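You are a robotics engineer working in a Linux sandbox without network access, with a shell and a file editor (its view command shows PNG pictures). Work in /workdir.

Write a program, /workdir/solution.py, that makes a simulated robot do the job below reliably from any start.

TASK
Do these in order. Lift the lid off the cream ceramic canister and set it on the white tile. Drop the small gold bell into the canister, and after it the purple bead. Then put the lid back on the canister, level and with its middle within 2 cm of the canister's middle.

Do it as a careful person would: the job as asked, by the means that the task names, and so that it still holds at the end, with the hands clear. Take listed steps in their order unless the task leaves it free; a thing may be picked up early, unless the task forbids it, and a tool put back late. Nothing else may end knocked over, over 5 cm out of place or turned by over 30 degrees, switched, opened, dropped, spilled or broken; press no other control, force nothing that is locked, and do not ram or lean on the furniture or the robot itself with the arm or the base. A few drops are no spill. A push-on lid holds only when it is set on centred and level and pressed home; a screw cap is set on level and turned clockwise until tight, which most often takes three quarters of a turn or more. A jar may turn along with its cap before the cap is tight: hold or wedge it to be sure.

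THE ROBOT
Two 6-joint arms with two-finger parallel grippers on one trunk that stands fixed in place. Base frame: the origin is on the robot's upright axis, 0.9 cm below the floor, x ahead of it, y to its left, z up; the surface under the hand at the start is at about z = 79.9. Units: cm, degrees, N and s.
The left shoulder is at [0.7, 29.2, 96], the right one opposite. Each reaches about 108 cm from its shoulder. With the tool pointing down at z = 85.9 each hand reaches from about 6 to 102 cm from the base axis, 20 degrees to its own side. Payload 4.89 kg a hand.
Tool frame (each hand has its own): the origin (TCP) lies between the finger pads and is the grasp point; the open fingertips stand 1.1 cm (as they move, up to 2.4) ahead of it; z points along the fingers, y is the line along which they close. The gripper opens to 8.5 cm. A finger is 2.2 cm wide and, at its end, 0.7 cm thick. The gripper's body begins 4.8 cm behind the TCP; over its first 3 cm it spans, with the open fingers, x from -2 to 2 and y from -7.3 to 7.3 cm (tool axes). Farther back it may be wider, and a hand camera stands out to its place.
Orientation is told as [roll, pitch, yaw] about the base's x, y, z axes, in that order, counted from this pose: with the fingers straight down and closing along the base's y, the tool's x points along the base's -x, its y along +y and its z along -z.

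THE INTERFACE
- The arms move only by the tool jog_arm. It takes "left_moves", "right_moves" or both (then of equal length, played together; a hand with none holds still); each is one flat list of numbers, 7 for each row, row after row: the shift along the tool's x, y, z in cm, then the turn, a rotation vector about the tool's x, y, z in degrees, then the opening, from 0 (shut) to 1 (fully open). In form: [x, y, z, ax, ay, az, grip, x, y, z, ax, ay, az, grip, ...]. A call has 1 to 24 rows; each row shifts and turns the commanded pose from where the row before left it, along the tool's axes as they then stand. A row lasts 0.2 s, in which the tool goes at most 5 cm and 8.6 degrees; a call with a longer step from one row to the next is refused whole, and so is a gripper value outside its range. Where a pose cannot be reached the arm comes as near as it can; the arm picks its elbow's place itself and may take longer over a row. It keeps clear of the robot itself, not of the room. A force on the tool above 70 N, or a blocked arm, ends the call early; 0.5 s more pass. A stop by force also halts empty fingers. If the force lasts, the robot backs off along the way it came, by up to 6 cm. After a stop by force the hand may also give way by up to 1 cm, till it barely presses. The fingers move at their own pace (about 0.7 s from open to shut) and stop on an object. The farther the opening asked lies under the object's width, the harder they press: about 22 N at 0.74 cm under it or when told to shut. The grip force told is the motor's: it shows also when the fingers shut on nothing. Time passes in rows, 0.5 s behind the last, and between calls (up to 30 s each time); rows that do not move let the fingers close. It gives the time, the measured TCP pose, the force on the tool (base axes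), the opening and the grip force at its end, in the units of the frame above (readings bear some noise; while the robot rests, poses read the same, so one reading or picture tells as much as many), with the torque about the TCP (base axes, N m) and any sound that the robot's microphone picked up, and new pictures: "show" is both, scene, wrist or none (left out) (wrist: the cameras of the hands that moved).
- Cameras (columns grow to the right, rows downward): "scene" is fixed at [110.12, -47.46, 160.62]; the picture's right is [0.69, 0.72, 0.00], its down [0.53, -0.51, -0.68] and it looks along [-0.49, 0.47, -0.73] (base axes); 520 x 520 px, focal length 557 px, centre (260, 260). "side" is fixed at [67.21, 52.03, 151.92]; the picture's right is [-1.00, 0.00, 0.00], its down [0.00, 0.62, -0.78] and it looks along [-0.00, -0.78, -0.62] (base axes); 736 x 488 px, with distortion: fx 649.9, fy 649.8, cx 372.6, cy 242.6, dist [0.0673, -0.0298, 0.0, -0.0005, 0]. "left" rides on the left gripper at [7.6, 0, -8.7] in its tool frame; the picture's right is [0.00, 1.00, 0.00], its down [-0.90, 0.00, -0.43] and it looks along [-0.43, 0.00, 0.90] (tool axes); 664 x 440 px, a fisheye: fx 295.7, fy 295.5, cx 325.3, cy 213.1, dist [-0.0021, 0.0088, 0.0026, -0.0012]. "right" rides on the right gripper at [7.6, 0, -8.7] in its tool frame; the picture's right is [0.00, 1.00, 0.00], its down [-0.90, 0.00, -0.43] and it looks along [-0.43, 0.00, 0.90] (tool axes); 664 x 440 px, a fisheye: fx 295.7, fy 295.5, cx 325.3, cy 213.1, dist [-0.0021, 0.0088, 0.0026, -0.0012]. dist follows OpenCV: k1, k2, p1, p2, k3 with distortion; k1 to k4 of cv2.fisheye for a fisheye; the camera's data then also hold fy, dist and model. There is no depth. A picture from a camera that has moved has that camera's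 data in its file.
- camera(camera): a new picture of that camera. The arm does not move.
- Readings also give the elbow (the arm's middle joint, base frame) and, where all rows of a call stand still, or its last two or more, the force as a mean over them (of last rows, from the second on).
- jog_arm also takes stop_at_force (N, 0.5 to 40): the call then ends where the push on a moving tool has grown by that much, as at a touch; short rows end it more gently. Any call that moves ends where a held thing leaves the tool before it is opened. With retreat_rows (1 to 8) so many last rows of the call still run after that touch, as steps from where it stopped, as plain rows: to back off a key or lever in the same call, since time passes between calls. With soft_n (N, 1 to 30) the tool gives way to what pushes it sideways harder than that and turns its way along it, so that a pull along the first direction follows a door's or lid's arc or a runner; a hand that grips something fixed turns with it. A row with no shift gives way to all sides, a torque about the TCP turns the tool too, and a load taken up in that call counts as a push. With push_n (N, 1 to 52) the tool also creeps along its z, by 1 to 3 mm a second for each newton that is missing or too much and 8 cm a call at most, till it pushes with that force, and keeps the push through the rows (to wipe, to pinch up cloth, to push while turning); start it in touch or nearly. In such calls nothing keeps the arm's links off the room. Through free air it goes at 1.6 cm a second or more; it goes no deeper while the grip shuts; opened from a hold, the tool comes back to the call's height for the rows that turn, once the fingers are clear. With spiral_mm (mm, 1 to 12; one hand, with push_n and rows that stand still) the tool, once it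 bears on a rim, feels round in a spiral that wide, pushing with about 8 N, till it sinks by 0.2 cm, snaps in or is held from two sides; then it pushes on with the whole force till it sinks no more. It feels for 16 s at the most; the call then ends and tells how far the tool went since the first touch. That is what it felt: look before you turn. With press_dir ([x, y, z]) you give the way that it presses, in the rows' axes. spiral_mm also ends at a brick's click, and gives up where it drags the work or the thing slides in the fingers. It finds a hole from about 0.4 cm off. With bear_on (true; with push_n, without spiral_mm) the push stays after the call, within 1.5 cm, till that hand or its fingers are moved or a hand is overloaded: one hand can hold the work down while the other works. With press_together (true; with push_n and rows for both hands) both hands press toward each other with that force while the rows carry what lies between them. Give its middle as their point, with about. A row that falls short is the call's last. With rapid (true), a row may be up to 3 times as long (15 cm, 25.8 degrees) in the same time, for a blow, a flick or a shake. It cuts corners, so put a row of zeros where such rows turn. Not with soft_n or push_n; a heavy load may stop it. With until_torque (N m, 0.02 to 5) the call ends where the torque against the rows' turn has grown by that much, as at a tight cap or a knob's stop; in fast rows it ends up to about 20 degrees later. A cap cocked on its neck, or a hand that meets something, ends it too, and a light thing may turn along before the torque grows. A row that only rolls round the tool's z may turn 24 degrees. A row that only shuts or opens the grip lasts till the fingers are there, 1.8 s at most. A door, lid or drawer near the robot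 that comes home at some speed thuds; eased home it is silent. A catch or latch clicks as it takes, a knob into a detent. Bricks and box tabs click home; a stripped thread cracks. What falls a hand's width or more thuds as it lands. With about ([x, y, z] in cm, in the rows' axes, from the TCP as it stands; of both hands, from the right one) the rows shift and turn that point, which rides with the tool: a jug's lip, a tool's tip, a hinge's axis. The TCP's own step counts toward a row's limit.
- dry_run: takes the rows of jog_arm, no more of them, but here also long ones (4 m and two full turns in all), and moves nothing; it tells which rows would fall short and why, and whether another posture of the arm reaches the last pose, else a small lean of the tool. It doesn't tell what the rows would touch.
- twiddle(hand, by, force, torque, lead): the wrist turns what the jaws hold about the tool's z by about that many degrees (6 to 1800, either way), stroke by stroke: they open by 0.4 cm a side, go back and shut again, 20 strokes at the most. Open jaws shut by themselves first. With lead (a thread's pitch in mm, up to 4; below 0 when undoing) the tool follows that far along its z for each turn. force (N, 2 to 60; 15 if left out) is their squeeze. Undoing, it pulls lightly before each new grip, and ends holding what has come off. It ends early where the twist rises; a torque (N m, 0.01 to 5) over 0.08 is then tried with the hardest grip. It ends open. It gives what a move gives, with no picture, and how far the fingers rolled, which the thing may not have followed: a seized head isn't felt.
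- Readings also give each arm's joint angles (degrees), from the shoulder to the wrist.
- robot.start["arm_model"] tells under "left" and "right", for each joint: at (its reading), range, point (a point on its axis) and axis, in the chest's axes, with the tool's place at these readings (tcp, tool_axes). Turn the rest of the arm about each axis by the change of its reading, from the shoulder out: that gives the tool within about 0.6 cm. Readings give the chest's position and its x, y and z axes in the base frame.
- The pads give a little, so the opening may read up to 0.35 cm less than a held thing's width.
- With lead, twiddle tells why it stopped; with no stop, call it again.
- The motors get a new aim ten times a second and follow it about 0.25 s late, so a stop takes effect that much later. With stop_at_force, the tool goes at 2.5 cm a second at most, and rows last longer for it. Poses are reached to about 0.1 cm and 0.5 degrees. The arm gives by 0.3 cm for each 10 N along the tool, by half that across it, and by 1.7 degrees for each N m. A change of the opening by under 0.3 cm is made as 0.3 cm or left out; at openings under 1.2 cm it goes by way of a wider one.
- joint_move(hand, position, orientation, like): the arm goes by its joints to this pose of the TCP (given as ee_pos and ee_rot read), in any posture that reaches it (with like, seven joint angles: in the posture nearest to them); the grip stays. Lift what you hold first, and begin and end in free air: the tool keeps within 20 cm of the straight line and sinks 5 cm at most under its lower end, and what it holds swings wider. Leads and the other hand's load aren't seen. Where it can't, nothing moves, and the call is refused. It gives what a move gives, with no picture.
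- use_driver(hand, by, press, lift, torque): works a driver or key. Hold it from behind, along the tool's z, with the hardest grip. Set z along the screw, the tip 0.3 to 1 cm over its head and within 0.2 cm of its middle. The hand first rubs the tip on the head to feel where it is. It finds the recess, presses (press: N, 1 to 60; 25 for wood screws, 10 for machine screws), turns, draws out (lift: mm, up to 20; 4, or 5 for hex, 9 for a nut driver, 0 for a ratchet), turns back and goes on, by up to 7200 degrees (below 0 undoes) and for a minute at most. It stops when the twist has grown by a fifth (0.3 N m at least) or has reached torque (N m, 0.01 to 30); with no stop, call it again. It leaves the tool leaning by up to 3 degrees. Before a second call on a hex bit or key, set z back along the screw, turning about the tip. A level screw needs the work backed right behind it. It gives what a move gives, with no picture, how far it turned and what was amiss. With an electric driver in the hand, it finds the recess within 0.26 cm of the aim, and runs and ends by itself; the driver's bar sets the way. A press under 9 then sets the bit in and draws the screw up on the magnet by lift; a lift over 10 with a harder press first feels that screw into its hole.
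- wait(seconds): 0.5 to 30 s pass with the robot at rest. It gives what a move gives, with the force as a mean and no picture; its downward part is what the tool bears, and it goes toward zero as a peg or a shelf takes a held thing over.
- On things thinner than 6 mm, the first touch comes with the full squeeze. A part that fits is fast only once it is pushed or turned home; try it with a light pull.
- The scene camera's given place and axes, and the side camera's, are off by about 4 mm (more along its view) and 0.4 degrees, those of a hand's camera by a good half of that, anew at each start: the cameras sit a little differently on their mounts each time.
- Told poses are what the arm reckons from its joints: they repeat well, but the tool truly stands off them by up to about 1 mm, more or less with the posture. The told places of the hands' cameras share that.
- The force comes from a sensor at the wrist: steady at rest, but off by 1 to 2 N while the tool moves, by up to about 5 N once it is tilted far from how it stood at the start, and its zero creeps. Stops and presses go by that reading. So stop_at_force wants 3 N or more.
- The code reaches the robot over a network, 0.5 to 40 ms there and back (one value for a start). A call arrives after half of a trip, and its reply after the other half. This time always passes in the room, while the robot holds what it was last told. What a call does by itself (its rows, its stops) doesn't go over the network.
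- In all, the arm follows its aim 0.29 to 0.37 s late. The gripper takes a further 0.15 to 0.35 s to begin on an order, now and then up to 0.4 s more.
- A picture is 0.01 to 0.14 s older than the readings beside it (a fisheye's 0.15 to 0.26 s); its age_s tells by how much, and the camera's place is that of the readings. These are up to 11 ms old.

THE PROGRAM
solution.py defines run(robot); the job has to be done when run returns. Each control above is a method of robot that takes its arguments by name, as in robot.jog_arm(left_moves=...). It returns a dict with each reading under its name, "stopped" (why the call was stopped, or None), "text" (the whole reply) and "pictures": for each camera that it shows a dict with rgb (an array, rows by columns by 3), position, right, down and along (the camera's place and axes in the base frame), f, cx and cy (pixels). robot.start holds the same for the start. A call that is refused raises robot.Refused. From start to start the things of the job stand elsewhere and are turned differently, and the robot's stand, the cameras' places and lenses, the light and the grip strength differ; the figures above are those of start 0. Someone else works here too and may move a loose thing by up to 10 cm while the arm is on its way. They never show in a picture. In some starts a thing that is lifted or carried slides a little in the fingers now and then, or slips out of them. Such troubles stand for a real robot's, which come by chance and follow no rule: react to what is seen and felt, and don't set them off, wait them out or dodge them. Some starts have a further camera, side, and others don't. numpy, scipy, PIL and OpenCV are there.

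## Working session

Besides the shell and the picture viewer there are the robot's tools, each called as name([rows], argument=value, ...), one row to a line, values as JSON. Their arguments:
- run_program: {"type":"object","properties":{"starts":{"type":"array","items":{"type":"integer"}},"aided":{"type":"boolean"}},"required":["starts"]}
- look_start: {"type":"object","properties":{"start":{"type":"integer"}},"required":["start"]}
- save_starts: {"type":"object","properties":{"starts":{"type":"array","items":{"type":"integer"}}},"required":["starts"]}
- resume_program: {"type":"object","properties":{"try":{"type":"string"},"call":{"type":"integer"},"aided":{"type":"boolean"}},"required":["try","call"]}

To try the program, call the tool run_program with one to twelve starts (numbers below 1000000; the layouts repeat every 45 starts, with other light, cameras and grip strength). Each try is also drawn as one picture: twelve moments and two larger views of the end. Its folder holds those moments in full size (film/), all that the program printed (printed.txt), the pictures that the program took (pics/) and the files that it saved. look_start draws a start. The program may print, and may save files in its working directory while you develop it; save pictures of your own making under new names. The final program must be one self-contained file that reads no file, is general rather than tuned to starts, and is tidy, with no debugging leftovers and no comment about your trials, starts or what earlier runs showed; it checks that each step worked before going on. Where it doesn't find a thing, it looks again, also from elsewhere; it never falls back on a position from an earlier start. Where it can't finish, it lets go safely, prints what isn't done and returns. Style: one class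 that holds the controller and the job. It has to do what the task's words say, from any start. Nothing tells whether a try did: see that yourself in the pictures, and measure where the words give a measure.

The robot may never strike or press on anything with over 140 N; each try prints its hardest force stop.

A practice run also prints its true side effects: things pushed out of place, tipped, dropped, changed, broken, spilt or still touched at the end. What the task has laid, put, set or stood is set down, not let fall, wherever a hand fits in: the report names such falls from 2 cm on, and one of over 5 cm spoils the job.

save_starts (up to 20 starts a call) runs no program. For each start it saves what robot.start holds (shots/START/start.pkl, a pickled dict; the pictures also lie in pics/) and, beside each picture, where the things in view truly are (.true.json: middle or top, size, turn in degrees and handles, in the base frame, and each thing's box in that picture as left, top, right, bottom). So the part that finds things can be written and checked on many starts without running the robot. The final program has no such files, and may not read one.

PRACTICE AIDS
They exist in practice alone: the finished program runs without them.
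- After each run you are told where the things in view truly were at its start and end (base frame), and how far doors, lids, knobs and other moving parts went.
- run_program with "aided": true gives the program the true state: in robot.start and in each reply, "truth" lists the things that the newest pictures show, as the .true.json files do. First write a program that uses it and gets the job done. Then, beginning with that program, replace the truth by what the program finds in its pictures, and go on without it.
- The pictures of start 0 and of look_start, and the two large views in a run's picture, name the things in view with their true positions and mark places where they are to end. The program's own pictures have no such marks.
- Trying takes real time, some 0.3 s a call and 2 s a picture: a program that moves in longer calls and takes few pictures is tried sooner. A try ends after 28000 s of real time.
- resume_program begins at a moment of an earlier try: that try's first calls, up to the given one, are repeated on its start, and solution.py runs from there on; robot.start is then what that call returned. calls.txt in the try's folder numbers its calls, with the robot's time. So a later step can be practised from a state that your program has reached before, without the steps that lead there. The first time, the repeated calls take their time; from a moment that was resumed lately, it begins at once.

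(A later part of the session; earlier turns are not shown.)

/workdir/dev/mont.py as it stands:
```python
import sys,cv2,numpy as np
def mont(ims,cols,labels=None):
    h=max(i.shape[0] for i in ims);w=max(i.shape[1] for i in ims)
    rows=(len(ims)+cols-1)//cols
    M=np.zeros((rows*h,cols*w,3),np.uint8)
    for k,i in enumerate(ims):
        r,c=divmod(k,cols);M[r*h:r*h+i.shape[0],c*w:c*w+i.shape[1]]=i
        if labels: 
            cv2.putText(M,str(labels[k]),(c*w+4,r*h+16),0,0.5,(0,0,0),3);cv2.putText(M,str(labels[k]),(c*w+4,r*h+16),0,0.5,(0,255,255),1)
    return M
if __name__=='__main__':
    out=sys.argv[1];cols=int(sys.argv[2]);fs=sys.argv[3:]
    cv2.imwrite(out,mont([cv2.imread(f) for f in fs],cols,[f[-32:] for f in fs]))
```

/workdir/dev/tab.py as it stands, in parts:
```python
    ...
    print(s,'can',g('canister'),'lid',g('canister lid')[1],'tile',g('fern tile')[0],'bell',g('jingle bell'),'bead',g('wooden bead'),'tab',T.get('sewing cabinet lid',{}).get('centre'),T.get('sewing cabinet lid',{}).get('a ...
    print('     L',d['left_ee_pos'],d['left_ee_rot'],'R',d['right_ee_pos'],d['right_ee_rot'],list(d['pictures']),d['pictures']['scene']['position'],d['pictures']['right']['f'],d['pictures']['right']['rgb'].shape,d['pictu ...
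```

View /workdir/dev/m3.png

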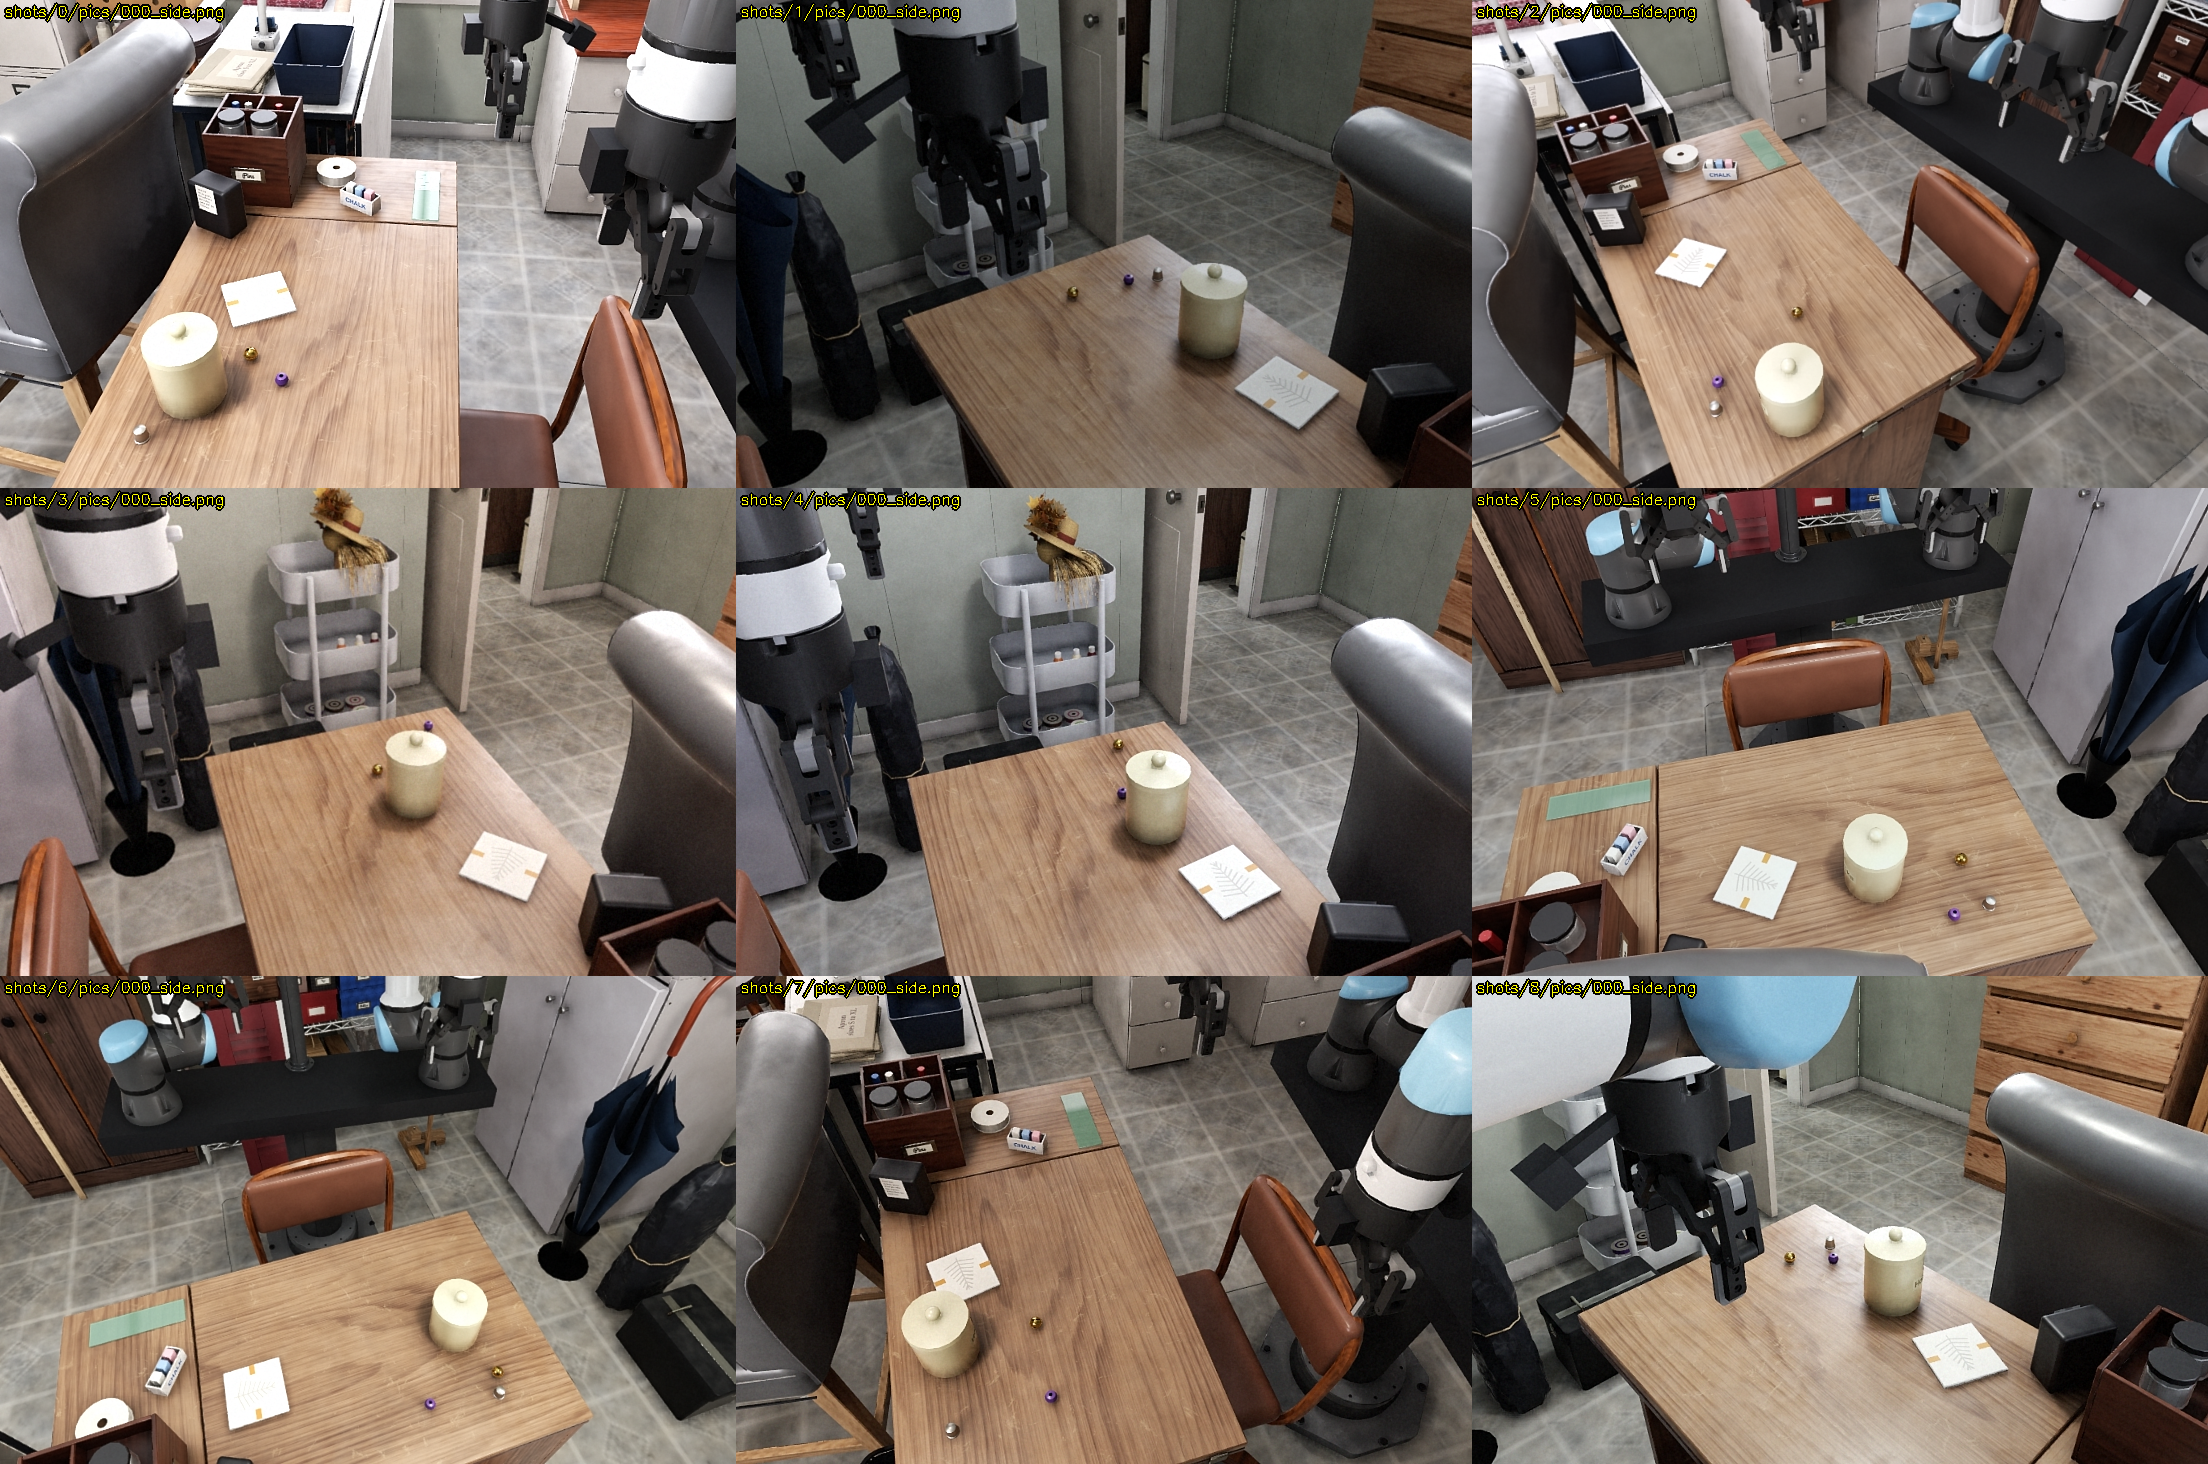

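```bash
cd /workdir && cat > dev/common.py <<'E'
import json,glob,pickle,os,numpy as np,cv2
from mont import mont
def load(s):
    T={}
    for f in glob.glob(f'/workdir/shots/{s}/pics/*.true.json'):
        for t in json.load(open(f))['things']: T[t['name']]=t
    return pickle.load(open(f'/workdir/shots/{s}/start.pkl','rb')),T
def proj(c,P):
    P=np.asarray(P,float);d=P-np.array(c['position'])
    x=d@np.array(c['right']);y=d@np.array(c['down']);z=d@np.array(c['along'])
    if c.get('model')=='fisheye':
        r=np.hypot(x,y);th=np.arctan2(r,z);k=c['dist'];t2=th*th
        td=th*(1+t2*(k[0]+t2*(k[1]+t2*(k[2]+t2*k[3]))));a=x*td/np.maximum(r,1e-9);b=y*td/np.maximum(r,1e-9)
    else:
        z=np.maximum(z,1e-3);a=x/z;b=y/z
        if 'dist' in c:
            k1,k2,p1,p2,k3=c['dist'];r2=np.minimum(a*a+b*b,1.5);g=1+r2*(k1+r2*(k2+r2*k3))
            a,b=a*g+2*p1*a*b+p2*(r2+2*a*a),b*g+p1*(r2+2*b*b)+2*p2*a*b
    return np.stack([c['cx']+c['f']*a,c['cy']+c.get('fy',c['f'])*b],-1)
def rect(c,o,u,v,ur,vr,ppc,grid=0):
    U,V=np.meshgrid(np.arange(ur[0],ur[1],1/ppc),np.arange(vr[0],vr[1],1/ppc))
    q=proj(c,np.array(o)+U[...,None]*np.array(u)+V[...,None]*np.array(v)).astype(np.float32)
    im=cv2.remap(np.ascontiguousarray(c['rgb'][...,::-1]),q[...,0],q[...,1],cv2.INTER_CUBIC)
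    return im
def grid(im,ur,vr,ppc,step):
    o=im.copy()
    for a in range(int(np.ceil(ur[0]/step)*step),int(ur[1]),step):
        x=int((a-ur[0])*ppc);cv2.line(o,(x,0),(x,o.shape[0]),(0,255,0),1)
    for a in range(int(np.ceil(vr[0]/step)*step),int(vr[1]),step):
        x=int((a-vr[0])*ppc);cv2.line(o,(0,x),(o.shape[1],x),(0,255,0),1)
    o=cv2.addWeighted(o,.3,im,.7,0)
    for a in range(int(np.ceil(ur[0]/step)*step),int(ur[1]),step): cv2.putText(o,str(a),(int((a-ur[0])*ppc),o.shape[0]-4),0,.35,(0,0,255),1)
    for a in range(int(np.ceil(vr[0]/step)*step),int(vr[1]),step): cv2.putText(o,str(a),(0,int((a-vr[0])*ppc)),0,.35,(0,0,255),1)
    return o
E
cd dev && cat > g1.py <<'E'
from common import *
L=[]
for s in range(20):
    d,T=load(s)
    for cn,c in d['pictures'].items():
        for h in('left','right'):
            if cn==h: continue
            p=np.array(d[h+'_ee_pos']);v=p+[0,0,9]-c['position'];n=np.linalg.norm(v);v/=n
            q=proj(c,[p+[0,0,16],p+[-9,0,9],p+[7,0,9],p]);H,W=c['rgb'].shape[:2]
            if (q>0).all() and (q<[W,H]).all() and v@c['along']>0: L.append((abs(v[1]),s,cn,h,n))
L.sort(reverse=True);print(L[:10])
ims=[]
for _,s,cn,h,n in [l for l in L if l[2] in('side','scene')][:4]:
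    d,T=load(s);p=np.array(d[h+'_ee_pos'])
    im=rect(d['pictures'][cn],p,[-1,0,0],[0,0,-1],(-10,14),(-22,4),18)
    im=(255*(im/255.)**.6).astype(np.uint8)
    ims.append(grid(im,(-10,14),(-22,4),18,2))
cv2.imwrite('m1.png',mont(ims,4))
E
python3 g1.py
```

```text
[(np.float64(0.861392960886597), 1, 'side', 'right', np.float64(45.42642182695)), (np.float64(0.8417304616430151), 16, 'side', 'right', np.float64(53.3424915053656)), (np.float64(0.8006891373169693), 8, 'side', 'right', np.float64(42.76316288582967)), (np.float64(0.7998057644691953), 10, 'scene', 'right', np.float64(118.9913904448553)), (np.float64(0.7668851541415733), 13, 'scene', 'left', np.float64(62.61693780439921)), (np.float64(0.6026688385758521), 10, 'scene', 'left', np.float64(88.75521111461569)), (np.float64(0.598128207440862), 17, 'side', 'right', np.float64(62.277617969861375)), (np.float64(0.5380882836746482), 18, 'side', 'left', np.float64(65.26810017152332)), (np.float64(0.5086725990163785), 11, 'scene', 'left', np.float64(101.81401573457359)), (np.float64(0.49019712285632716), 2, 'scene', 'right', np.float64(66.09585917438399))]
```

View /workdir/dev/m1.png

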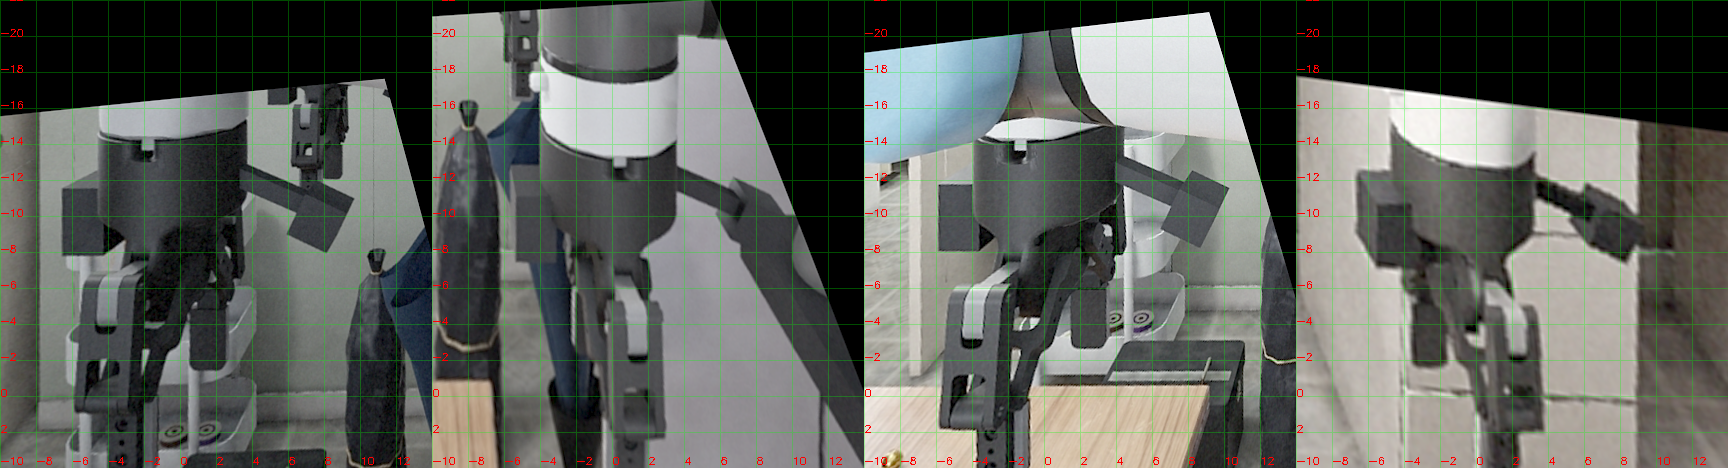

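```bash
cd /workdir/dev && cat > kin.py <<'E'
import numpy as np
from scipy.spatial.transform import Rotation as Rot
def lean(heading,tilt,spin=0.):
    h,t,s=np.broadcast_arrays(*[np.radians(a) for a in (heading,tilt,spin)])
    z=np.stack([np.sin(t)*np.cos(h),np.sin(t)*np.sin(h),-np.cos(t)],-1)
    x=np.stack([np.cos(t)*np.cos(h),np.cos(t)*np.sin(h),np.sin(t)],-1)
    x=x*np.cos(s)[...,None]+np.cross(z,x)*np.sin(s)[...,None]
    return np.stack([x,np.cross(z,x),z],-1)
def fk(m,q,chest):
    p=np.array(m['tcp']);R=np.array(m['tool_axes']).T
    for i in range(6,-1,-1):
        a=np.array(m['axis'][i]);o=np.array(m['point'][i])
        Q=Rot.from_rotvec(a*np.radians(q[i]-m['at'][i])).as_matrix()
        p=o+Q@(p-o);R=Q@R
    return p+chest,R
def dims(m,chest):
    P=np.array(m['point'])+chest;A=np.array(m['axis'])
    n=A[1];flat=lambda v:np.linalg.norm(v-n*(v@n))
    return dict(base=P[0],side=np.sign(P[0,1]),upper=flat(P[3]-P[1]),fore=flat(P[4]-P[3]),off=abs((P[5]-P[0])@n),wrist=abs((P[6]-P[5])@A[5]),hand=abs((np.array(m['tcp'])+chest-P[5])@A[6]))
def ik(D,p,R):
    z=R[...,2];W=p-D['hand']*z;d=W-D['base'];r=np.hypot(d[...,0],d[...,1])
    az=np.arctan2(d[...,1],d[...,0])+D['side']*np.arcsin(D['off']/r)
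    u=np.stack([np.cos(az),np.sin(az),0*az],-1);n=np.stack([-np.sin(az),np.cos(az),0*az],-1)
    a5=np.cross(z,n);a5/=np.linalg.norm(a5,axis=-1,keepdims=True)
    V=W-D['wrist']*a5;e=V-D['base'];a=(e*u).sum(-1);b=e[...,2];L=np.hypot(a,b)
    q4=np.degrees(np.arccos(np.clip((L*L-D['upper']**2-D['fore']**2)/(2*D['upper']*D['fore']),-1,1)))
    q7=np.degrees(np.arctan2(-D['side']*(a5*R[...,1]).sum(-1),-(a5*R[...,0]).sum(-1)))
    return dict(q1=-D['side']*np.degrees(az),q4=q4,q7=q7,slack=D['upper']+D['fore']-L,V=V,W=W)
E
cat > k1.py <<'E'
from common import *
from kin import *
d,T=load(0);ch=np.array(d['chest position'])
rng=np.random.default_rng(0)
for h in('left','right'):
    m=d['arm_model'][h];D=dims(m,ch);print(D)
    for k in range(2):
        q=np.array(m['at'])+rng.uniform(-30,30,7);q[2]=0;p,R=fk(m,q,ch);r=ik(D,p,R);print(q.round(1),r['q1'],r['q4'],r['q7'])
for s in range(20):
    d,T=load(s);out=[]
    z0=T['canister']['foot_top_z'][0]
    for n,dz in(('canister',12.3),('fern tile',3.4),('jingle bell',.9),('wooden bead',.8)):
        o=[]
        for h in('left','right'):
            D=dims(d['arm_model'][h],np.array(d['chest position']))
            g=np.array(T[n]['centre']);g[2]=z0+dz;v=g-D['base'];t=np.arange(0,70.)
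            R=lean(np.degrees(np.arctan2(v[1],v[0])),t);r=ik(D,g-1.7*R[...,2],R);ok=r['slack']>.7
            o.append('%3d'%t[ok][0] if ok.any() else ' --')
        out.append(n[-4:]+' '+'/'.join(o))
    print('%2d'%s,'   '.join(out),z0,d['chest position'],round(D['hand'],2))
E
python3 k1.py
```

```text
{'base': array([ 6.01, 42.  , 96.  ]), 'side': np.float64(1.0), 'upper': np.float64(42.50016877650919), 'fore': np.float64(39.193052815667194), 'off': np.float64(13.39671), 'wrist': np.float64(10.000735000000002), 'hand': np.float64(24.20146599999999)}
[ 30.7 -14.    0.   57.3 105.  114.8  28.9] 30.70368549605932 57.30917200821795 28.880606523470703
[ 36.3   2.4   0.  105.3  56.3 111.5  -5.5] 36.253560477464525 105.2681162287918 -5.504347378541473
{'base': array([  6.01, -42.  ,  96.  ]), 'side': np.float64(-1.0), 'upper': np.float64(42.49759978726583), 'fore': np.float64(39.205884143214), 'off': np.float64(13.404186), 'wrist': np.float64(9.998390000000002), 'hand': np.float64(24.208138999999992)}
[ 20.9 -22.2   0.   96.3  79.1  85.4 -21.2] 20.857287456757962 96.29592487319758 -21.205602981662345
[-15.5   7.5   0.  100.7  84.1 119.8  36. ] -15.462705943383536 100.72723442251225 35.946748144852094
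 0 ster  20/  8   tile  31/  0   bell  10/  0   bead   0/  0 79.9 [0.01, 0.0, 96.0] 24.21
 1 ster  23/ 14   tile  45/  2   bell   0/ 15   bead   2/ 34 79.1 [0.0, -0.01, 95.99] 24.2
 2 ster   0/ 25   tile  25/  0   bell   0/  0   bead   8/ 23 79.4 [0.01, -0.02, 95.99] 24.21
 3 ster   0/ 18   tile  21/ 10   bell   0/ 19   bead   1/ -- 79.3 [-0.01, -0.01, 95.99] 24.21
 4 ster   9/ 17   tile  33/ 11   bell   0/ --   bead   0/ 19 78.4 [-0.0, -0.0, 95.98] 24.21
 5 ster  28/  4   tile  50/  0   bell  11/ 16   bead  38/ 29 79.5 [-0.0, -0.01, 95.98] 24.21
 6 ster   0/ 29   tile  37/  0   bell   5/ --   bead  20/ 51 79.6 [0.01, -0.01, 96.0] 24.21
 7 ster  17/ 39   tile  21/ 13   bell   0/  3   bead   0/ 19 79.4 [-0.01, -0.0, 95.99] 24.2
 8 ster  20/ 18   tile  32/  0   bell   0/ 27   bead   5/ 32 78.4 [-0.01, 0.0, 96.0] 24.2
 9 ster   0/ 13   tile  --/  0   bell   0/  0   bead   0/ 41 79.0 [-0.01, 0.0, 96.02] 24.21
10 ster  22/ 19   tile  40/  0   bell   0/ 26   bead   0/ 13 79.3 [-0.0, 0.01, 96.0] 24.21
11 ster   8/ 36   tile  33/  0   bell  12/ --   bead  25/ 39 78.9 [0.0, -0.01, 96.01] 24.2
12 ster   0/ 16   tile   6/  0   bell   0/ 10   bead   0/ 19 78.8 [0.0, -0.01, 95.99] 24.21
13 ster   0/ 10   tile  14/  0   bell   0/ 41   bead   0/ 37 78.2 [-0.0, 0.0, 96.0] 24.2
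14 ster   1/ 21   tile   5/  0   bell   3/ 49   bead  24/ -- 79.9 [0.0, 0.01, 95.99] 24.2
15 ster   1/  9   tile  27/  6   bell   1/  0   bead  27/ 35 78.9 [-0.0, 0.01, 95.99] 24.2
16 ster   8/  0   tile  27/  0   bell   0/  7   bead  23/  8 79.6 [0.0, 0.01, 96.01] 24.21
17 ster   5/ 20   tile  30/ 13   bell  18/ --   bead   7/ -- 80.0 [0.0, -0.01, 95.99] 24.21
18 ster  21/ 43   tile  28/ 12   bell   0/ --   bead   9/ -- 78.7 [0.01, 0.01, 96.01] 24.21
19 ster   0/ 31   tile  11/  0   bell   0/ 11   bead   7/ 36 79.6 [0.0, -0.01, 96.0] 24.2
```

```bash
cd /workdir && (cat dev/kin.py; cat <<'E'
import pickle
R0=np.diag([-1.,1,-1])
class P:
    def __init__(s,robot):
        s.r=robot;s.last=robot.start;s.grip={'left':1.,'right':1.};s.T={}
        s.note(robot.start)
        s.D={h:dims(robot.start['arm_model'][h],np.array(robot.start['chest position'])) for h in('left','right')}
    def note(s,r):
        t=r.get('truth') or []
        if isinstance(t,dict): t=t.get('things',[])
        for x in t: s.T[x['name']]=x
    def pose(s,h):
        return np.array(s.last[h+'_ee_pos']),Rot.from_euler('xyz',s.last[h+'_ee_rot'],degrees=True).as_matrix()@R0
    def jog(s,h,rows,**k):
        for i in range(0,len(rows),24):
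            s.last=s.r.jog_arm(**{h+'_moves':[float(v) for r in rows[i:i+24] for v in r]},**k)
            if s.last['stopped']: print('STOP',s.last['stopped']);break
    def go(s,h,p,R,step=4,g=None,tag='',**k):
        if g is not None: s.grip[h]=g
        p0,Ra=s.pose(h);w=Rot.from_matrix(Ra.T@R).as_rotvec(degrees=True)
        n=int(max(1,np.ceil(np.linalg.norm(p-p0)/step),np.ceil(np.linalg.norm(w)/8)))
        rows=[]
        for i in range(n):
            Ri=Ra@Rot.from_rotvec(w*i/n,degrees=True).as_matrix()
            rows.append([*(Ri.T@(p-p0)/n),*(w/n),s.grip[h]])
        s.jog(h,rows,**k);p1,R1=s.pose(h);L=s.last
        print(tag,'t',L['clock'],'p',p1,'err',(p1-p).round(2),Rot.from_matrix(R1.T@R).as_rotvec(degrees=True).round(2),'F',L[h+'_contact_force'],L[h+'_wrist_torque'],'w',L[h+'_width'],L[h+'_gripper_force'],'q',L[h+'_joint angles'])
    def cam(s,c):
        r=s.r.camera(camera=c);s.note(r);return r
    def show(s,*n):
        for k in n: print('   ',{a:b for a,b in s.T[k].items() if a!='box'})
def run(robot):
    s=P(robot);print(type(robot.start.get('truth')),dir(robot))
    h='right'
    s.jog(h,[[0,0,0,0,0,20,.5]]*8);s.grip[h]=.5;print(s.last['text'])
    can=np.array(s.T['canister']['centre']);z0=s.T['canister']['foot_top_z'][0];tile=np.array(s.T['fern tile']['centre'])
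    R=lean(30,25)
    print('q7',ik(s.D[h],can,R)['q7'])
    s.go(h,np.array([80,-15,108.]),R,tag='survey');r=s.cam(h);print(r.keys(),r['text'])
    knob=np.array([*can[:2],z0+12.4]);g=knob-1.5*R[:,2]
    s.go(h,g+[0,0,8],R,tag='hover8');s.cam(h)
    s.go(h,g+[0,0,3],R,tag='hover3');s.cam(h)
    s.go('left',np.array([72,8,96.]),lean(-35,35,180),tag='left');s.cam('left')
    s.go(h,g,R,step=1,stop_at_force=6,tag='down');s.cam(h)
    s.jog(h,[[0]*7]);s.grip[h]=0;print(s.last['text']);s.cam(h)
    s.go(h,g+[0,0,4],R,step=1,tag='lift');s.cam(h);s.cam('left');s.show('canister lid','canister')
    print(robot.wait(seconds=1)['text'])
    t=np.array([*tile[:2],knob[2]-8.9])-1.5*R[:,2]
    s.go(h,np.array([*t[:2],g[2]+4]),R,step=3,tag='over tile');s.cam(h);s.show('canister lid')
    s.go(h,t+[0,0,1],R,step=2,tag='near')
    s.go(h,t-[0,0,.5],R,step=.1,stop_at_force=4,tag='set');print(s.last['text']);s.cam(h);s.show('canister lid')
    s.jog(h,[[0]*6+[.5]]);s.grip[h]=.5
    s.go(h,t+[0,0,6],R,step=2,tag='up');s.cam(h);s.show('canister lid','fern tile')
    s.go('left',np.array([55,25,112.]),lean(0,0,180),tag='left')
    for n,rad in(('jingle bell',.9),('wooden bead',.8)):
        p,_=s.pose(h);s.go(h,np.array([*p[:2],z0+18]),R)
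        b=np.array([*s.T[n]['centre'][:2],z0+rad]);Rb=lean(35,10);g=b-1.7*Rb[:,2]
        s.go(h,np.array([*g[:2],z0+18])-[4,2,0],Rb,tag='above');s.cam(h)
        Rb=lean(35,25);g=b-1.7*Rb[:,2]
        s.go(h,g-4*Rb[:,2],Rb,step=2,tag='hover');s.cam(h);s.show(n)
        s.go(h,g+[0,0,.8],Rb,step=1,tag='near',stop_at_force=5)
        s.go(h,g-[0,0,.7],Rb,step=.1,tag='touch',stop_at_force=4)
        s.go(h,s.pose(h)[0]+[0,0,.2],Rb,tag='back');s.cam(h);s.show(n)
        s.jog(h,[[0]*7]);s.grip[h]=0
        s.go(h,g-4*Rb[:,2],Rb,step=2,tag='lift')
        s.go(h,np.array([*g[:2],z0+16])-[2,1,0],Rb,step=2,tag='lift');s.cam(h);s.show(n)
        c=np.array([*can[:2],z0+14.5])-1.7*R[:,2]
        s.go(h,c,R,step=2,tag='over');s.cam(h)
        s.go(h,c-[0,0,5],R,step=2,tag='in',stop_at_force=5)
        s.jog(h,[[0]*6+[.4]]);s.grip[h]=.4;print(s.last['text'])
        s.go(h,c+[0,0,3],R,step=2,tag='out');s.cam(h);s.show(n);s.grip[h]=.5
    p,_=s.pose(h)
    s.go(h,np.array([*t[:2],p[2]]),R);s.go(h,t+[0,0,3],R,step=2);s.go(h,t,R,step=1,stop_at_force=5,tag='regrip')
    s.jog(h,[[0]*7]);s.grip[h]=0;g=knob-1.5*R[:,2]
    s.go(h,np.array([*t[:2],g[2]+4]),R,step=2,tag='lift');s.cam(h);s.show('canister lid')
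    s.go(h,g+[0,0,4],R,step=2);s.go(h,g+[0,0,1.2],R,step=2);s.cam(h);s.show('canister lid','canister')
    s.go(h,g-[0,0,.5],R,step=.1,stop_at_force=4,tag='seat')
    s.jog(h,[[0]*6+[.5]]);s.grip[h]=.5
    s.go(h,g+[0,0,8],R,step=2,tag='up');s.cam(h);s.show('canister lid','canister')
E
) > solution.py; cp solution.py dev/probe1.py; cd dev; python3 -c "
from common import *
from kin import *
d,T=load(0);D=dims(d['arm_model']['right'],np.array(d['chest position']))
for p,h in (([80,-15,108.],30),([91,-6,93.],30),([85,-24,85.],30),([79,-8,83.],35)): print(ik(D,np.array(p),lean(h,25))['q7'])
print(ik(D,np.array(d['right_ee_pos']),np.diag([-1.,1,-1])@Rot.from_rotvec([0,0,160],degrees=True).as_matrix())['q7'])
"
```

```text
159.25907438312902
164.22865889135602
151.97563945523808
159.4828052835617
167.09519811051274
```

run_program(starts=[0], aided=true)

```text
start 0: the program ran to its end; ended at 93 s after 77 calls; force stops 0; side effects: none; picture: runs/002_start0/film.png
truly, at the start (base frame, cm): canister lid middle [91.5, -6.0, 91.3], turned -5.0 degrees; fern tile middle [85.3, -24.5, 80.2], turned -159.0 degrees; jingle bell middle [84.6, -12.2, 80.9], turned 130.0 degrees; canister middle [91.5, -6.0, 84.9], turned -5.0 degrees; wooden bead middle [79.6, -7.6, 80.7], turned -120.0 degrees; chalk stick middle [67.6, -49.2, 82.3], turned 144.0 degrees; sewing cabinet lid middle [78.6, -15.0, 79.0], turned to -0.0 degrees (shut 0.0, open 180.0)
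truly, at the end (base frame, cm): canister lid middle [91.8, -6.0, 91.3], turned -15.0 degrees; fern tile middle [85.3, -24.5, 80.2], turned -159.0 degrees; jingle bell middle [91.3, -8.2, 80.9], turned -88.0 degrees; canister middle [91.5, -6.0, 84.9], turned -5.0 degrees; wooden bead middle [93.6, -5.6, 81.1], turned -46.0 degrees; thimble middle [96.4, 1.1, 80.9], turned 174.0 degrees; sewing cabinet lid middle [78.6, -15.0, 79.0], turned to -0.0 degrees (shut 0.0, open 180.0); label dispenser middle [94.5, -43.9, 84.9], turned 149.0 degrees
truly, parts that move: sewing cabinet lid turns from 0 (shut) to 180 (open) degrees: -0 at the start, -0 to -0 on the way, -0 at the end
8.95] err [-0.04 -0.    0.01] [-0.14  0.2   0.09] F [1.0, -0.3, -0.1] [0.07, 0.11, 0.04] w 3.4 0.1 q [12.5, 50.9, 0.0, 47.9, 122.5, 82.6, 163.9]
    {'name': 'wooden bead', 'centre': [93.6, -5.6, 81.1], 'size': [1.6, 1.9, 1.6], 'yaw': -46.0, 'tilt': 107, 'foot_top_z': [79.7, 82.5]}
 t 76.0 p [ 84.64 -24.81  98.92] err [-0.11  0.01 -0.03] [ 0.13 -0.6  -0.27] F [0.7, -0.8, 0.4] [0.12, 0.11, 0.06] w 4.2 0.0 q [-1.1, 33.7, 0.0, 77.8, 133.8, 77.2, 151.7]
 t 77.9 p [ 84.76 -24.85  87.73] err [ 0.01 -0.03 -0.03] [0.07 0.2  0.27] F [0.6, -0.6, 0.1] [0.11, 0.07, 0.05] w 4.2 0.2 q [-1.1, 41.1, 0.0, 83.0, 145.8, 77.5, 151.0]
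regrip t 79.7 p [ 84.78 -24.86  84.76] err [ 0.03 -0.04  0.  ] [0.07 0.2  0.27] F [0.4, -0.4, 0.3] [0.09, 0.05, 0.06] w 4.2 0.2 q [-1.1, 43.5, 0.0, 83.8, 149.0, 77.5, 151.1]
lift t 84.3 p [ 84.76 -24.82  97.3 ] err [ 0.01 -0.   -0.36] [-0.09  0.2  -0.45] F [1.4, -0.4, -1.0] [0.09, 0.17, 0.05] w 2.05 22.1 q [-1.1, 34.9, 0.0, 78.0, 134.5, 77.4, 151.8]
    {'name': 'canister lid', 'centre': [85.5, -24.4, 94.5], 'size': [9.3, 9.3, 3.8], 'yaw': -14.0, 'tilt': 2, 'foot_top_z': [92.4, 96.6]}
 t 87.0 p [90.83 -6.26 97.7 ] err [-0.12  0.06  0.04] [-0.04 -0.2   0.09] F [0.9, -0.7, -0.7] [0.13, 0.1, 0.07] w 2.05 21.6 q [12.5, 51.1, 0.0, 49.5, 124.8, 82.6, 164.0]
 t 88.0 p [90.98 -6.36 94.84] err [ 0.03 -0.04 -0.02] [0.12 0.3  0.18] F [1.1, -0.3, -1.0] [0.1, 0.13, 0.07] w 2.0 21.6 q [12.5, 52.5, 0.0, 50.9, 127.1, 82.8, 163.9]
    {'name': 'canister lid', 'centre': [91.8, -6.0, 92.0], 'size': [9.3, 9.3, 3.8], 'yaw': -15.0, 'tilt': 6, 'foot_top_z': [89.4, 94.6]}
    {'name': 'canister', 'centre': [91.5, -6.0, 84.9], 'size': [9.2, 9.2, 10.0], 'yaw': -5.0, 'tilt': 0, 'foot_top_z': [79.9, 89.9]}
STOP stopped in row 7 (right hand): the force on the tool changed by as much as was asked; the commanded pose now lies on the row's line, as far along as the tool got
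seat t 89.8 p [90.96 -6.36 94.6 ] err [ 0.01 -0.04  1.44] [-0.2  0.2 -0. ] F [1.1, -0.5, 0.3] [0.11, 0.18, 0.09] w 2.0 21.2 q [12.4, 52.6, 0.0, 51.2, 127.5, 82.5, 163.9]
up t 92.6 p [ 90.91  -6.3  101.68] err [-0.04  0.02  0.02] [ 0.22 -0.    0.18] F [1.5, -0.6, -0.4] [0.13, 0.17, 0.07] w 4.25 0.1 q [12.6, 50.3, 0.0, 45.0, 119.3, 83.0, 163.9]
    {'name': 'canister lid', 'centre': [91.8, -6.0, 91.3], 'size': [9.3, 9.3, 3.8], 'yaw': -15.0, 'tilt': 0, 'foot_top_z': [89.4, 93.2]}
    {'name': 'canister', 'centre': [91.5, -6.0, 84.9], 'size': [9.2, 9.2, 10.0], 'yaw': -5.0, 'tilt': 0, 'foot_top_z': [79.9, 89.9]}
```

```bash
cd /workdir; ls runs/002_start0 runs/002_start0/pics | head -90 | tr '\n' ' '; grep -v -E "^left_|^chest|elbow|joint angles" runs/002_start0/printed.txt | sed 's/ q \[.*//' | cut -c1-260 | head -110
```

```text
runs/002_start0: calls.txt film film.png pics printed.txt solution.py  runs/002_start0/pics: 000_left.json 000_left.png 000_right.json 000_right.png 000_scene.json 000_scene.png 000_side.json 000_side.png 003_right.json 003_right.png 006_right.json 006_right.png 008_right.json 008_right.png 010_left.json 010_left.png 013_right.json 013_right.png 015_right.json 015_right.png 017_right.json 017_right.png 018_left.json 018_left.png 022_right.json 022_right.png 026_right.json 026_right.png 029_right.json 029_right.png 034_right.json 034_right.png 037_right.json 037_right.png 042_right.json 042_right.png 046_right.json 046_right.png 049_right.json 049_right.png 054_right.json 054_right.png 057_right.json 057_right.png 060_right.json 060_right.png 065_right.json 065_right.png 069_right.json 069_right.png 072_right.json 072_right.png 077_right.json 077_right.png 084_right.json 084_right.png 088_right.json 088_right.png 093_right.json 093_right.png <class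 'list'> ['Refused', '__class__', '__copy__', '__deepcopy__', '__delattr__', '__dict__', '__dir__', '__doc__', '__eq__', '__firstlineno__', '__format__', '__ge__', '__getattr__', '__getattribute__', '__getstate__', '__gt__', '__hash__', '__init__', '__in
clock: 2.3
right_ee_pos: [51.2, -22.85, 113.53]
right_ee_rot: [-0.1, -0.1, -160.2]
right_contact_force: [-0.1, 0.2, 0.0]
right_wrist_torque: [-0.02, 0.0, -0.01]
right_width: 4.28
right_gripper_force: 0.0
right joints allow a turn about the tool's z of: [0.0, -340.0]
q7 164.15756815685958
survey t 4.5 p [ 79.92 -14.91 108.04] err [-0.08  0.09  0.04] [-0.03  0.1   0.27] F [0.5, -0.4, -0.2] [0.08, 0.05, 0.04] w 4.28 0.0
dict_keys(['stopped', 'text', 'taken', 'truth', 'pictures']) taken
hover8 t 6.0 p [ 90.95  -6.31 101.64] err [-0.    0.01 -0.02] [ 0.03  0.1  -0.27] F [1.0, 0.2, -0.1] [0.02, 0.1, 0.04] w 4.28 0.1
hover3 t 7.1 p [91.05 -6.41 96.73] err [ 0.1  -0.09  0.07] [-0.23 -0.1   0.27] F [0.8, -0.5, 0.1] [0.11, 0.12, 0.08] w 4.28 0.2
left t 9.5 p [72.    8.   96.07] err [0.   0.   0.07] [-0.14  0.    0.08] F [-2.2, 0.8, 1.5] [-0.08, -0.15, 0.03] w 8.53 0.1
down t 11.4 p [90.98 -6.34 93.69] err [ 0.03 -0.02  0.03] [-0.18 -0.1   0.18] F [0.9, -0.5, 0.3] [0.09, 0.14, 0.07] w 4.28 0.0
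clock: 13.6
right_ee_pos: [90.93, -6.26, 94.05]
right_ee_rot: [0.0, 25.4, -149.9]
right_contact_force: [0.5, -0.4, 6.7]
right_mean force: [0.52, -0.43, 5.04]
right_wrist_torque: [0.12, 0.18, 0.13]
right_width: 2.12
right_gripper_force: 21.9
right joints allow a turn about the tool's z of: [10.0, -340.0]
lift t 15.0 p [90.93 -6.31 97.26] err [-0.02  0.01 -0.4 ] [0.06 0.4  0.09] F [0.7, -0.5, -1.0] [0.11, 0.09, 0.04] w 2.12 21.6
    {'name': 'canister lid', 'centre': [91.6, -6.0, 94.5], 'size': [9.3, 9.3, 3.8], 'yaw': -8.0, 'tilt': 0, 'foot_top_z': [92.6, 96.5]}
    {'name': 'canister', 'centre': [91.5, -6.0, 84.9], 'size': [9.2, 9.2, 10.0], 'yaw': -5.0, 'tilt': 0, 'foot_top_z': [79.9, 89.9]}
clock: 16.6
right_ee_pos: [90.94, -6.32, 97.27]
right_ee_rot: [0.1, 24.6, -149.9]
right_contact_force: [0.9, -0.3, -0.7]
right_mean force: [0.98, -0.49, -1.05]
right_wrist_torque: [0.06, 0.11, 0.04]
right_width: 2.12
right_gripper_force: 22.0
over tile t 18.6 p [ 84.73 -24.84  97.58] err [-0.02 -0.02 -0.08] [ 0.06 -0.1   0.09] F [1.6, -0.3, -0.5] [0.06, 0.23, 0.05] w 2.08 22.5
    {'name': 'canister lid', 'centre': [85.3, -24.5, 94.8], 'size': [9.3, 9.3, 3.8], 'yaw': -11.0, 'tilt': 2, 'foot_top_z': [92.7, 96.9]}
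near t 20.5 p [ 84.78 -24.85  85.8 ] err [ 0.03 -0.03  0.04] [ 0.16 -0.1   0.09] F [1.2, -0.5, -0.3] [0.09, 0.19, 0.08] w 2.08 21.6
STOP stopped in row 10 (right hand): the force on the tool changed by as much as was asked; the commanded pose now lies on the row's line, as far along as the tool got
set t 23.0 p [ 84.85 -24.83  85.19] err [ 0.1  -0.01  0.93] [ 0.07  0.1  -0.36] F [1.1, -0.3, 0.1] [0.07, 0.16, 0.08] w 2.08 22.2
clock: 23.0
right_ee_pos: [84.85, -24.83, 85.19]
right_ee_rot: [-0.1, 24.9, -150.4]
right_contact_force: [1.1, -0.3, 0.1]
right_wrist_torque: [0.07, 0.16, 0.08]
right_width: 2.08
right_gripper_force: 22.2
right joints allow a turn about the tool's z of: [20.0, -320.0]
stopped in row 10 (right hand): the force on the tool changed by as much as was asked; the commanded pose now lies on the row's line, as far along as the tool got
    {'name': 'canister lid', 'centre': [85.4, -24.5, 82.4], 'size': [9.3, 9.3, 3.8], 'yaw': -12.0, 'tilt': 0, 'foot_top_z': [80.5, 84.4]}
up t 25.5 p [ 84.7  -24.84  90.79] err [-0.05 -0.02  0.03] [-0.14  0.1   0.09] F [1.3, -0.5, -0.3] [0.11, 0.16, 0.06] w 4.25 0.2
    {'name': 'canister lid', 'centre': [85.4, -24.5, 82.4], 'size': [9.3, 9.3, 3.8], 'yaw': -12.0, 'tilt': 0, 'foot_top_z': [80.5, 84.3]}
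    {'name': 'fern tile', 'centre': [85.3, -24.5, 80.2], 'size': [10.0, 10.0, 0.6], 'yaw': -159.0, 'tilt': 0, 'foot_top_z': [79.9, 80.5]}
left t 27.8 p [ 54.96  25.04 112.04] err [-0.04  0.04  0.04] [-0.1  0.4 -0. ] F [-0.8, 0.6, -0.2] [-0.09, -0.12, -0.01] w 8.53 0.1
 t 28.8 p [ 84.64 -24.87  97.85] err [-0.07 -0.07 -0.05] [-0.04 -0.1   0.09] F [1.5, -0.2, -0.2] [0.06, 0.17, 0.05] w 4.25 0.0
above t 31.0 p [ 80.5  -14.38  97.91] err [ 0.14 -0.01  0.01] [ 0.05 -0.2  -0.3 ] F [0.5, 0.0, -0.2] [0.01, 0.06, 0.0] w 4.25 0.1
hover t 34.0 p [ 82.54 -13.53  85.97] err [-0.09  0.05  0.  ] [-0.14  0.1   0.09] F [1.1, -0.7, 0.1] [0.12, 0.14, 0.08] w 4.25 0.0
    {'name': 'jingle bell', 'centre': [84.6, -12.2, 80.9], 'size': [1.4, 1.2, 2.0], 'yaw': 130.0, 'tilt': 0, 'foot_top_z': [79.9, 81.8]}
near t 35.9 p [ 83.99 -12.64  83.16] err [-0.02 -0.03  0.02] [-0.14  0.1   0.09] F [1.1, -0.3, 0.4] [0.07, 0.16, 0.06] w 4.25 0.0
STOP stopped in row 12 (right hand): the force on the tool changed by as much as was asked; the commanded pose now lies on the row's line, as far along as the tool got
touch t 38.9 p [ 84.02 -12.61  82.35] err [0.01 0.   0.71] [-0.04 -0.    0.09] F [1.4, -0.3, 0.8] [0.09, 0.16, 0.07] w 4.25 0.1
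back t 39.8 p [ 84.   -12.61  82.52] err [-0.02  0.   -0.03] [ 0.17  0.   -0.36] F [1.3, -0.5, 0.2] [0.08, 0.17, 0.08] w 4.25 0.0
    {'name': 'jingle bell', 'centre': [84.6, -12.2, 80.9], 'size': [1.4, 1.2, 2.0], 'yaw': 130.0, 'tilt': 0, 'foot_top_z': [79.9, 81.8]}
lift t 42.3 p [ 82.65 -13.56  85.96] err [ 0.02  0.02 -0.01] [ 0.37 -0.1   0.27] F [1.6, -0.4, -0.1] [0.09, 0.2, 0.08] w 1.4 21.7
lift t 44.0 p [ 81.98 -13.69  95.83] err [-0.03 -0.08 -0.07] [-0.14  0.1   0.09] F [1.2, 0.2, -0.4] [0.01, 0.15, 0.02] w 1.4 21.9
    {'name': 'jingle bell', 'centre': [82.6, -13.3, 94.1], 'size': [1.4, 1.2, 2.0], 'yaw': 131.0, 'tilt': 0, 'foot_top_z': [93.2, 95.1]}
over t 45.8 p [90.91 -6.32 95.99] err [0.03 0.04 0.05] [-0.07 -0.3  -0.27] F [0.5, -0.2, -0.1] [0.07, 0.05, 0.03] w 1.4 21.5
in t 48.5 p [90.85 -6.41 90.97] err [-0.03 -0.05  0.03] [-0.02  0.2  -0.18] F [1.5, -0.5, 0.0] [0.1, 0.19, 0.09] w 1.4 21.6
clock: 50.0
right_ee_pos: [90.85, -6.41, 90.97]
right_ee_rot: [-0.1, 24.8, -149.7]
right_contact_force: [1.1, -0.2, 0.3]
right_mean force: [1.28, -0.35, 0.12]
right_wrist_torque: [0.04, 0.14, 0.07]
right_width: 3.35
right_gripper_force: 0.1
right joints allow a turn about the tool's z of: [10.0, -330.0]
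heard: thud
out t 51.4 p [90.91 -6.34 98.92] err [ 0.03  0.02 -0.02] [0.4 0.2 0. ] F [1.3, -0.4, -0.1] [0.09, 0.16, 0.04] w 3.35 0.0
    {'name': 'jingle bell', 'centre': [91.3, -8.2, 80.9], 'size': [1.4, 1.2, 2.0], 'yaw': -88.0, 'tilt': 90, 'foot_top_z': [80.0, 81.8]}
 t 52.9 p [90.88 -6.3  97.89] err [-0.03  0.04 -0.01] [-0.17 -0.2  -0.27] F [0.8, -0.4, 0.2] [0.08, 0.1, 0.06] w 4.28 0.0
above t 54.4 p [75.38 -9.82 97.89] err [ 0.02 -0.05 -0.01] [ 0.  -0.2  0. ] F [1.1, -0.6, -0.2] [0.1, 0.16, 0.04] w 4.28 0.0
hover t 56.5 p [77.61 -9.04 85.89] err [-0.02 -0.06  0.02] [-0.04  0.3   0.09] F [1.2, -0.4, -0.2] [0.08, 0.14, 0.1] w 4.28 0.0
    {'name': 'wooden bead', 'centre': [79.6, -7.6, 80.7], 'size': [1.6, 1.9, 1.6], 'yaw': -120.0, 'tilt': 0, 'foot_top_z': [79.9, 81.5]}
near t 58.5 p [78.99 -7.99 82.98] err [-0.02  0.02 -0.06] [-0.08  0.3   0.18] F [1.0, 0.0, -0.1] [0.03, 0.11, 0.05] w 4.28 0.1
STOP stopped in row 11 (right hand): the force on the tool changed by as much as was asked; the commanded pose now lies on the row's line, as far along as the tool got
touch t 61.1 p [79.   -7.99 82.33] err [-0.01  0.02  0.79] [-0.14 -0.2   0.09] F [1.7, -0.2, 1.1] [0.04, 0.21, 0.08] w 4.28 0.2
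back t 62.0 p [79.01 -8.01 82.49] err [ 0.01 -0.02 -0.04] [ 0.07 -0.2  -0.36] F [1.6, -0.8, -0.1] [0.14, 0.19, 0.1] w 4.28 0.0
    {'name': 'wooden bead', 'centre': [79.6, -7.6, 80.7], 'size': [1.6, 1.9, 1.6], 'yaw': -120.0, 'tilt': 0, 'foot_top_z': [79.9, 81.5]}
lift t 64.5 p [77.67 -8.97 85.89] err [0.04 0.01 0.02] [-0.14  0.3   0.09] F [1.4, -0.4, -0.6] [0.1, 0.15, 0.07] w 1.65 21.8
lift t 66.6 p [76.97 -9.06 95.92] err [-0.04 -0.05  0.02] [-0.24 -0.1   0.09] F [1.1, -0.4, -0.4] [0.09, 0.12, 0.06] w 1.65 22.3
    {'name': 'wooden bead', 'centre': [77.5, -8.7, 94.0], 'size': [1.6, 1.9, 1.6], 'yaw': -113.0, 'tilt': 0, 'foot_top_z': [93.2, 94.8]}
over t 68.8 p [90.89 -6.33 95.84] err [ 0.01  0.03 -0.1 ] [ 0.13  0.1  -0.27] F [0.9, -0.9, -0.1] [0.14, 0.09, 0.07] w 1.65 21.8
in t 71.5 p [90.94 -6.4  90.96] err [ 0.06 -0.04  0.02] [-0.04  0.1   0.09] F [1.2, -0.6, 0.4] [0.09, 0.19, 0.07] w 1.65 21.3
clock: 72.9
right_ee_pos: [90.93, -6.4, 90.95]
right_ee_rot: [0.0, 24.9, -149.9]
right_contact_force: [1.1, -0.5, 0.5]
right_mean force: [1.16, -0.36, 0.31]
right_wrist_torque: [0.07, 0.18, 0.07]
right_width: 3.45
right_gripper_force: 0.1
right joints allow a turn about the tool's z of: [10.0, -340.0]
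out t 74.4 p [90.84 -6.36 98.95] err [-0.04 -0.    0.01] [-0.14  0.2   0.09] F [1.0, -0.3, -0.1] [0.07, 0.11, 0.04] w 3.4 0.1
    {'name': 'wooden bead', 'centre': [93.6, -5.6, 81.1], 'size': [1.6, 1.9, 1.6], 'yaw': -46.0, 'tilt': 107, 'foot_top_z': [79.7, 82.5]}
 t 76.0 p [ 84.64 -24.81  98.92] err [-0.11  0.01 -0.03] [ 0.13 -0.6  -0.27] F [0.7, -0.8, 0.4] [0.12, 0.11, 0.06] w 4.2 0.0
 t 77.9 p [ 84.76 -24.85  87.73] err [ 0.01 -0.03 -0.03] [0.07 0.2  0.27] F [0.6, -0.6, 0.1] [0.11, 0.07, 0.05] w 4.2 0.2
regrip t 79.7 p [ 84.78 -24.86  84.76] err [ 0.03 -0.04  0.  ] [0.07 0.2  0.27] F [0.4, -0.4, 0.3] [0.09, 0.05, 0.06] w 4.2 0.2
lift t 84.3 p [ 84.76 -24.82  97.3 ] err [ 0.01 -0.   -0.36] [-0.09  0.2  -0.45] F [1.4, -0.4, -1.0] [0.09, 0.17, 0.05] w 2.05 22.1
```

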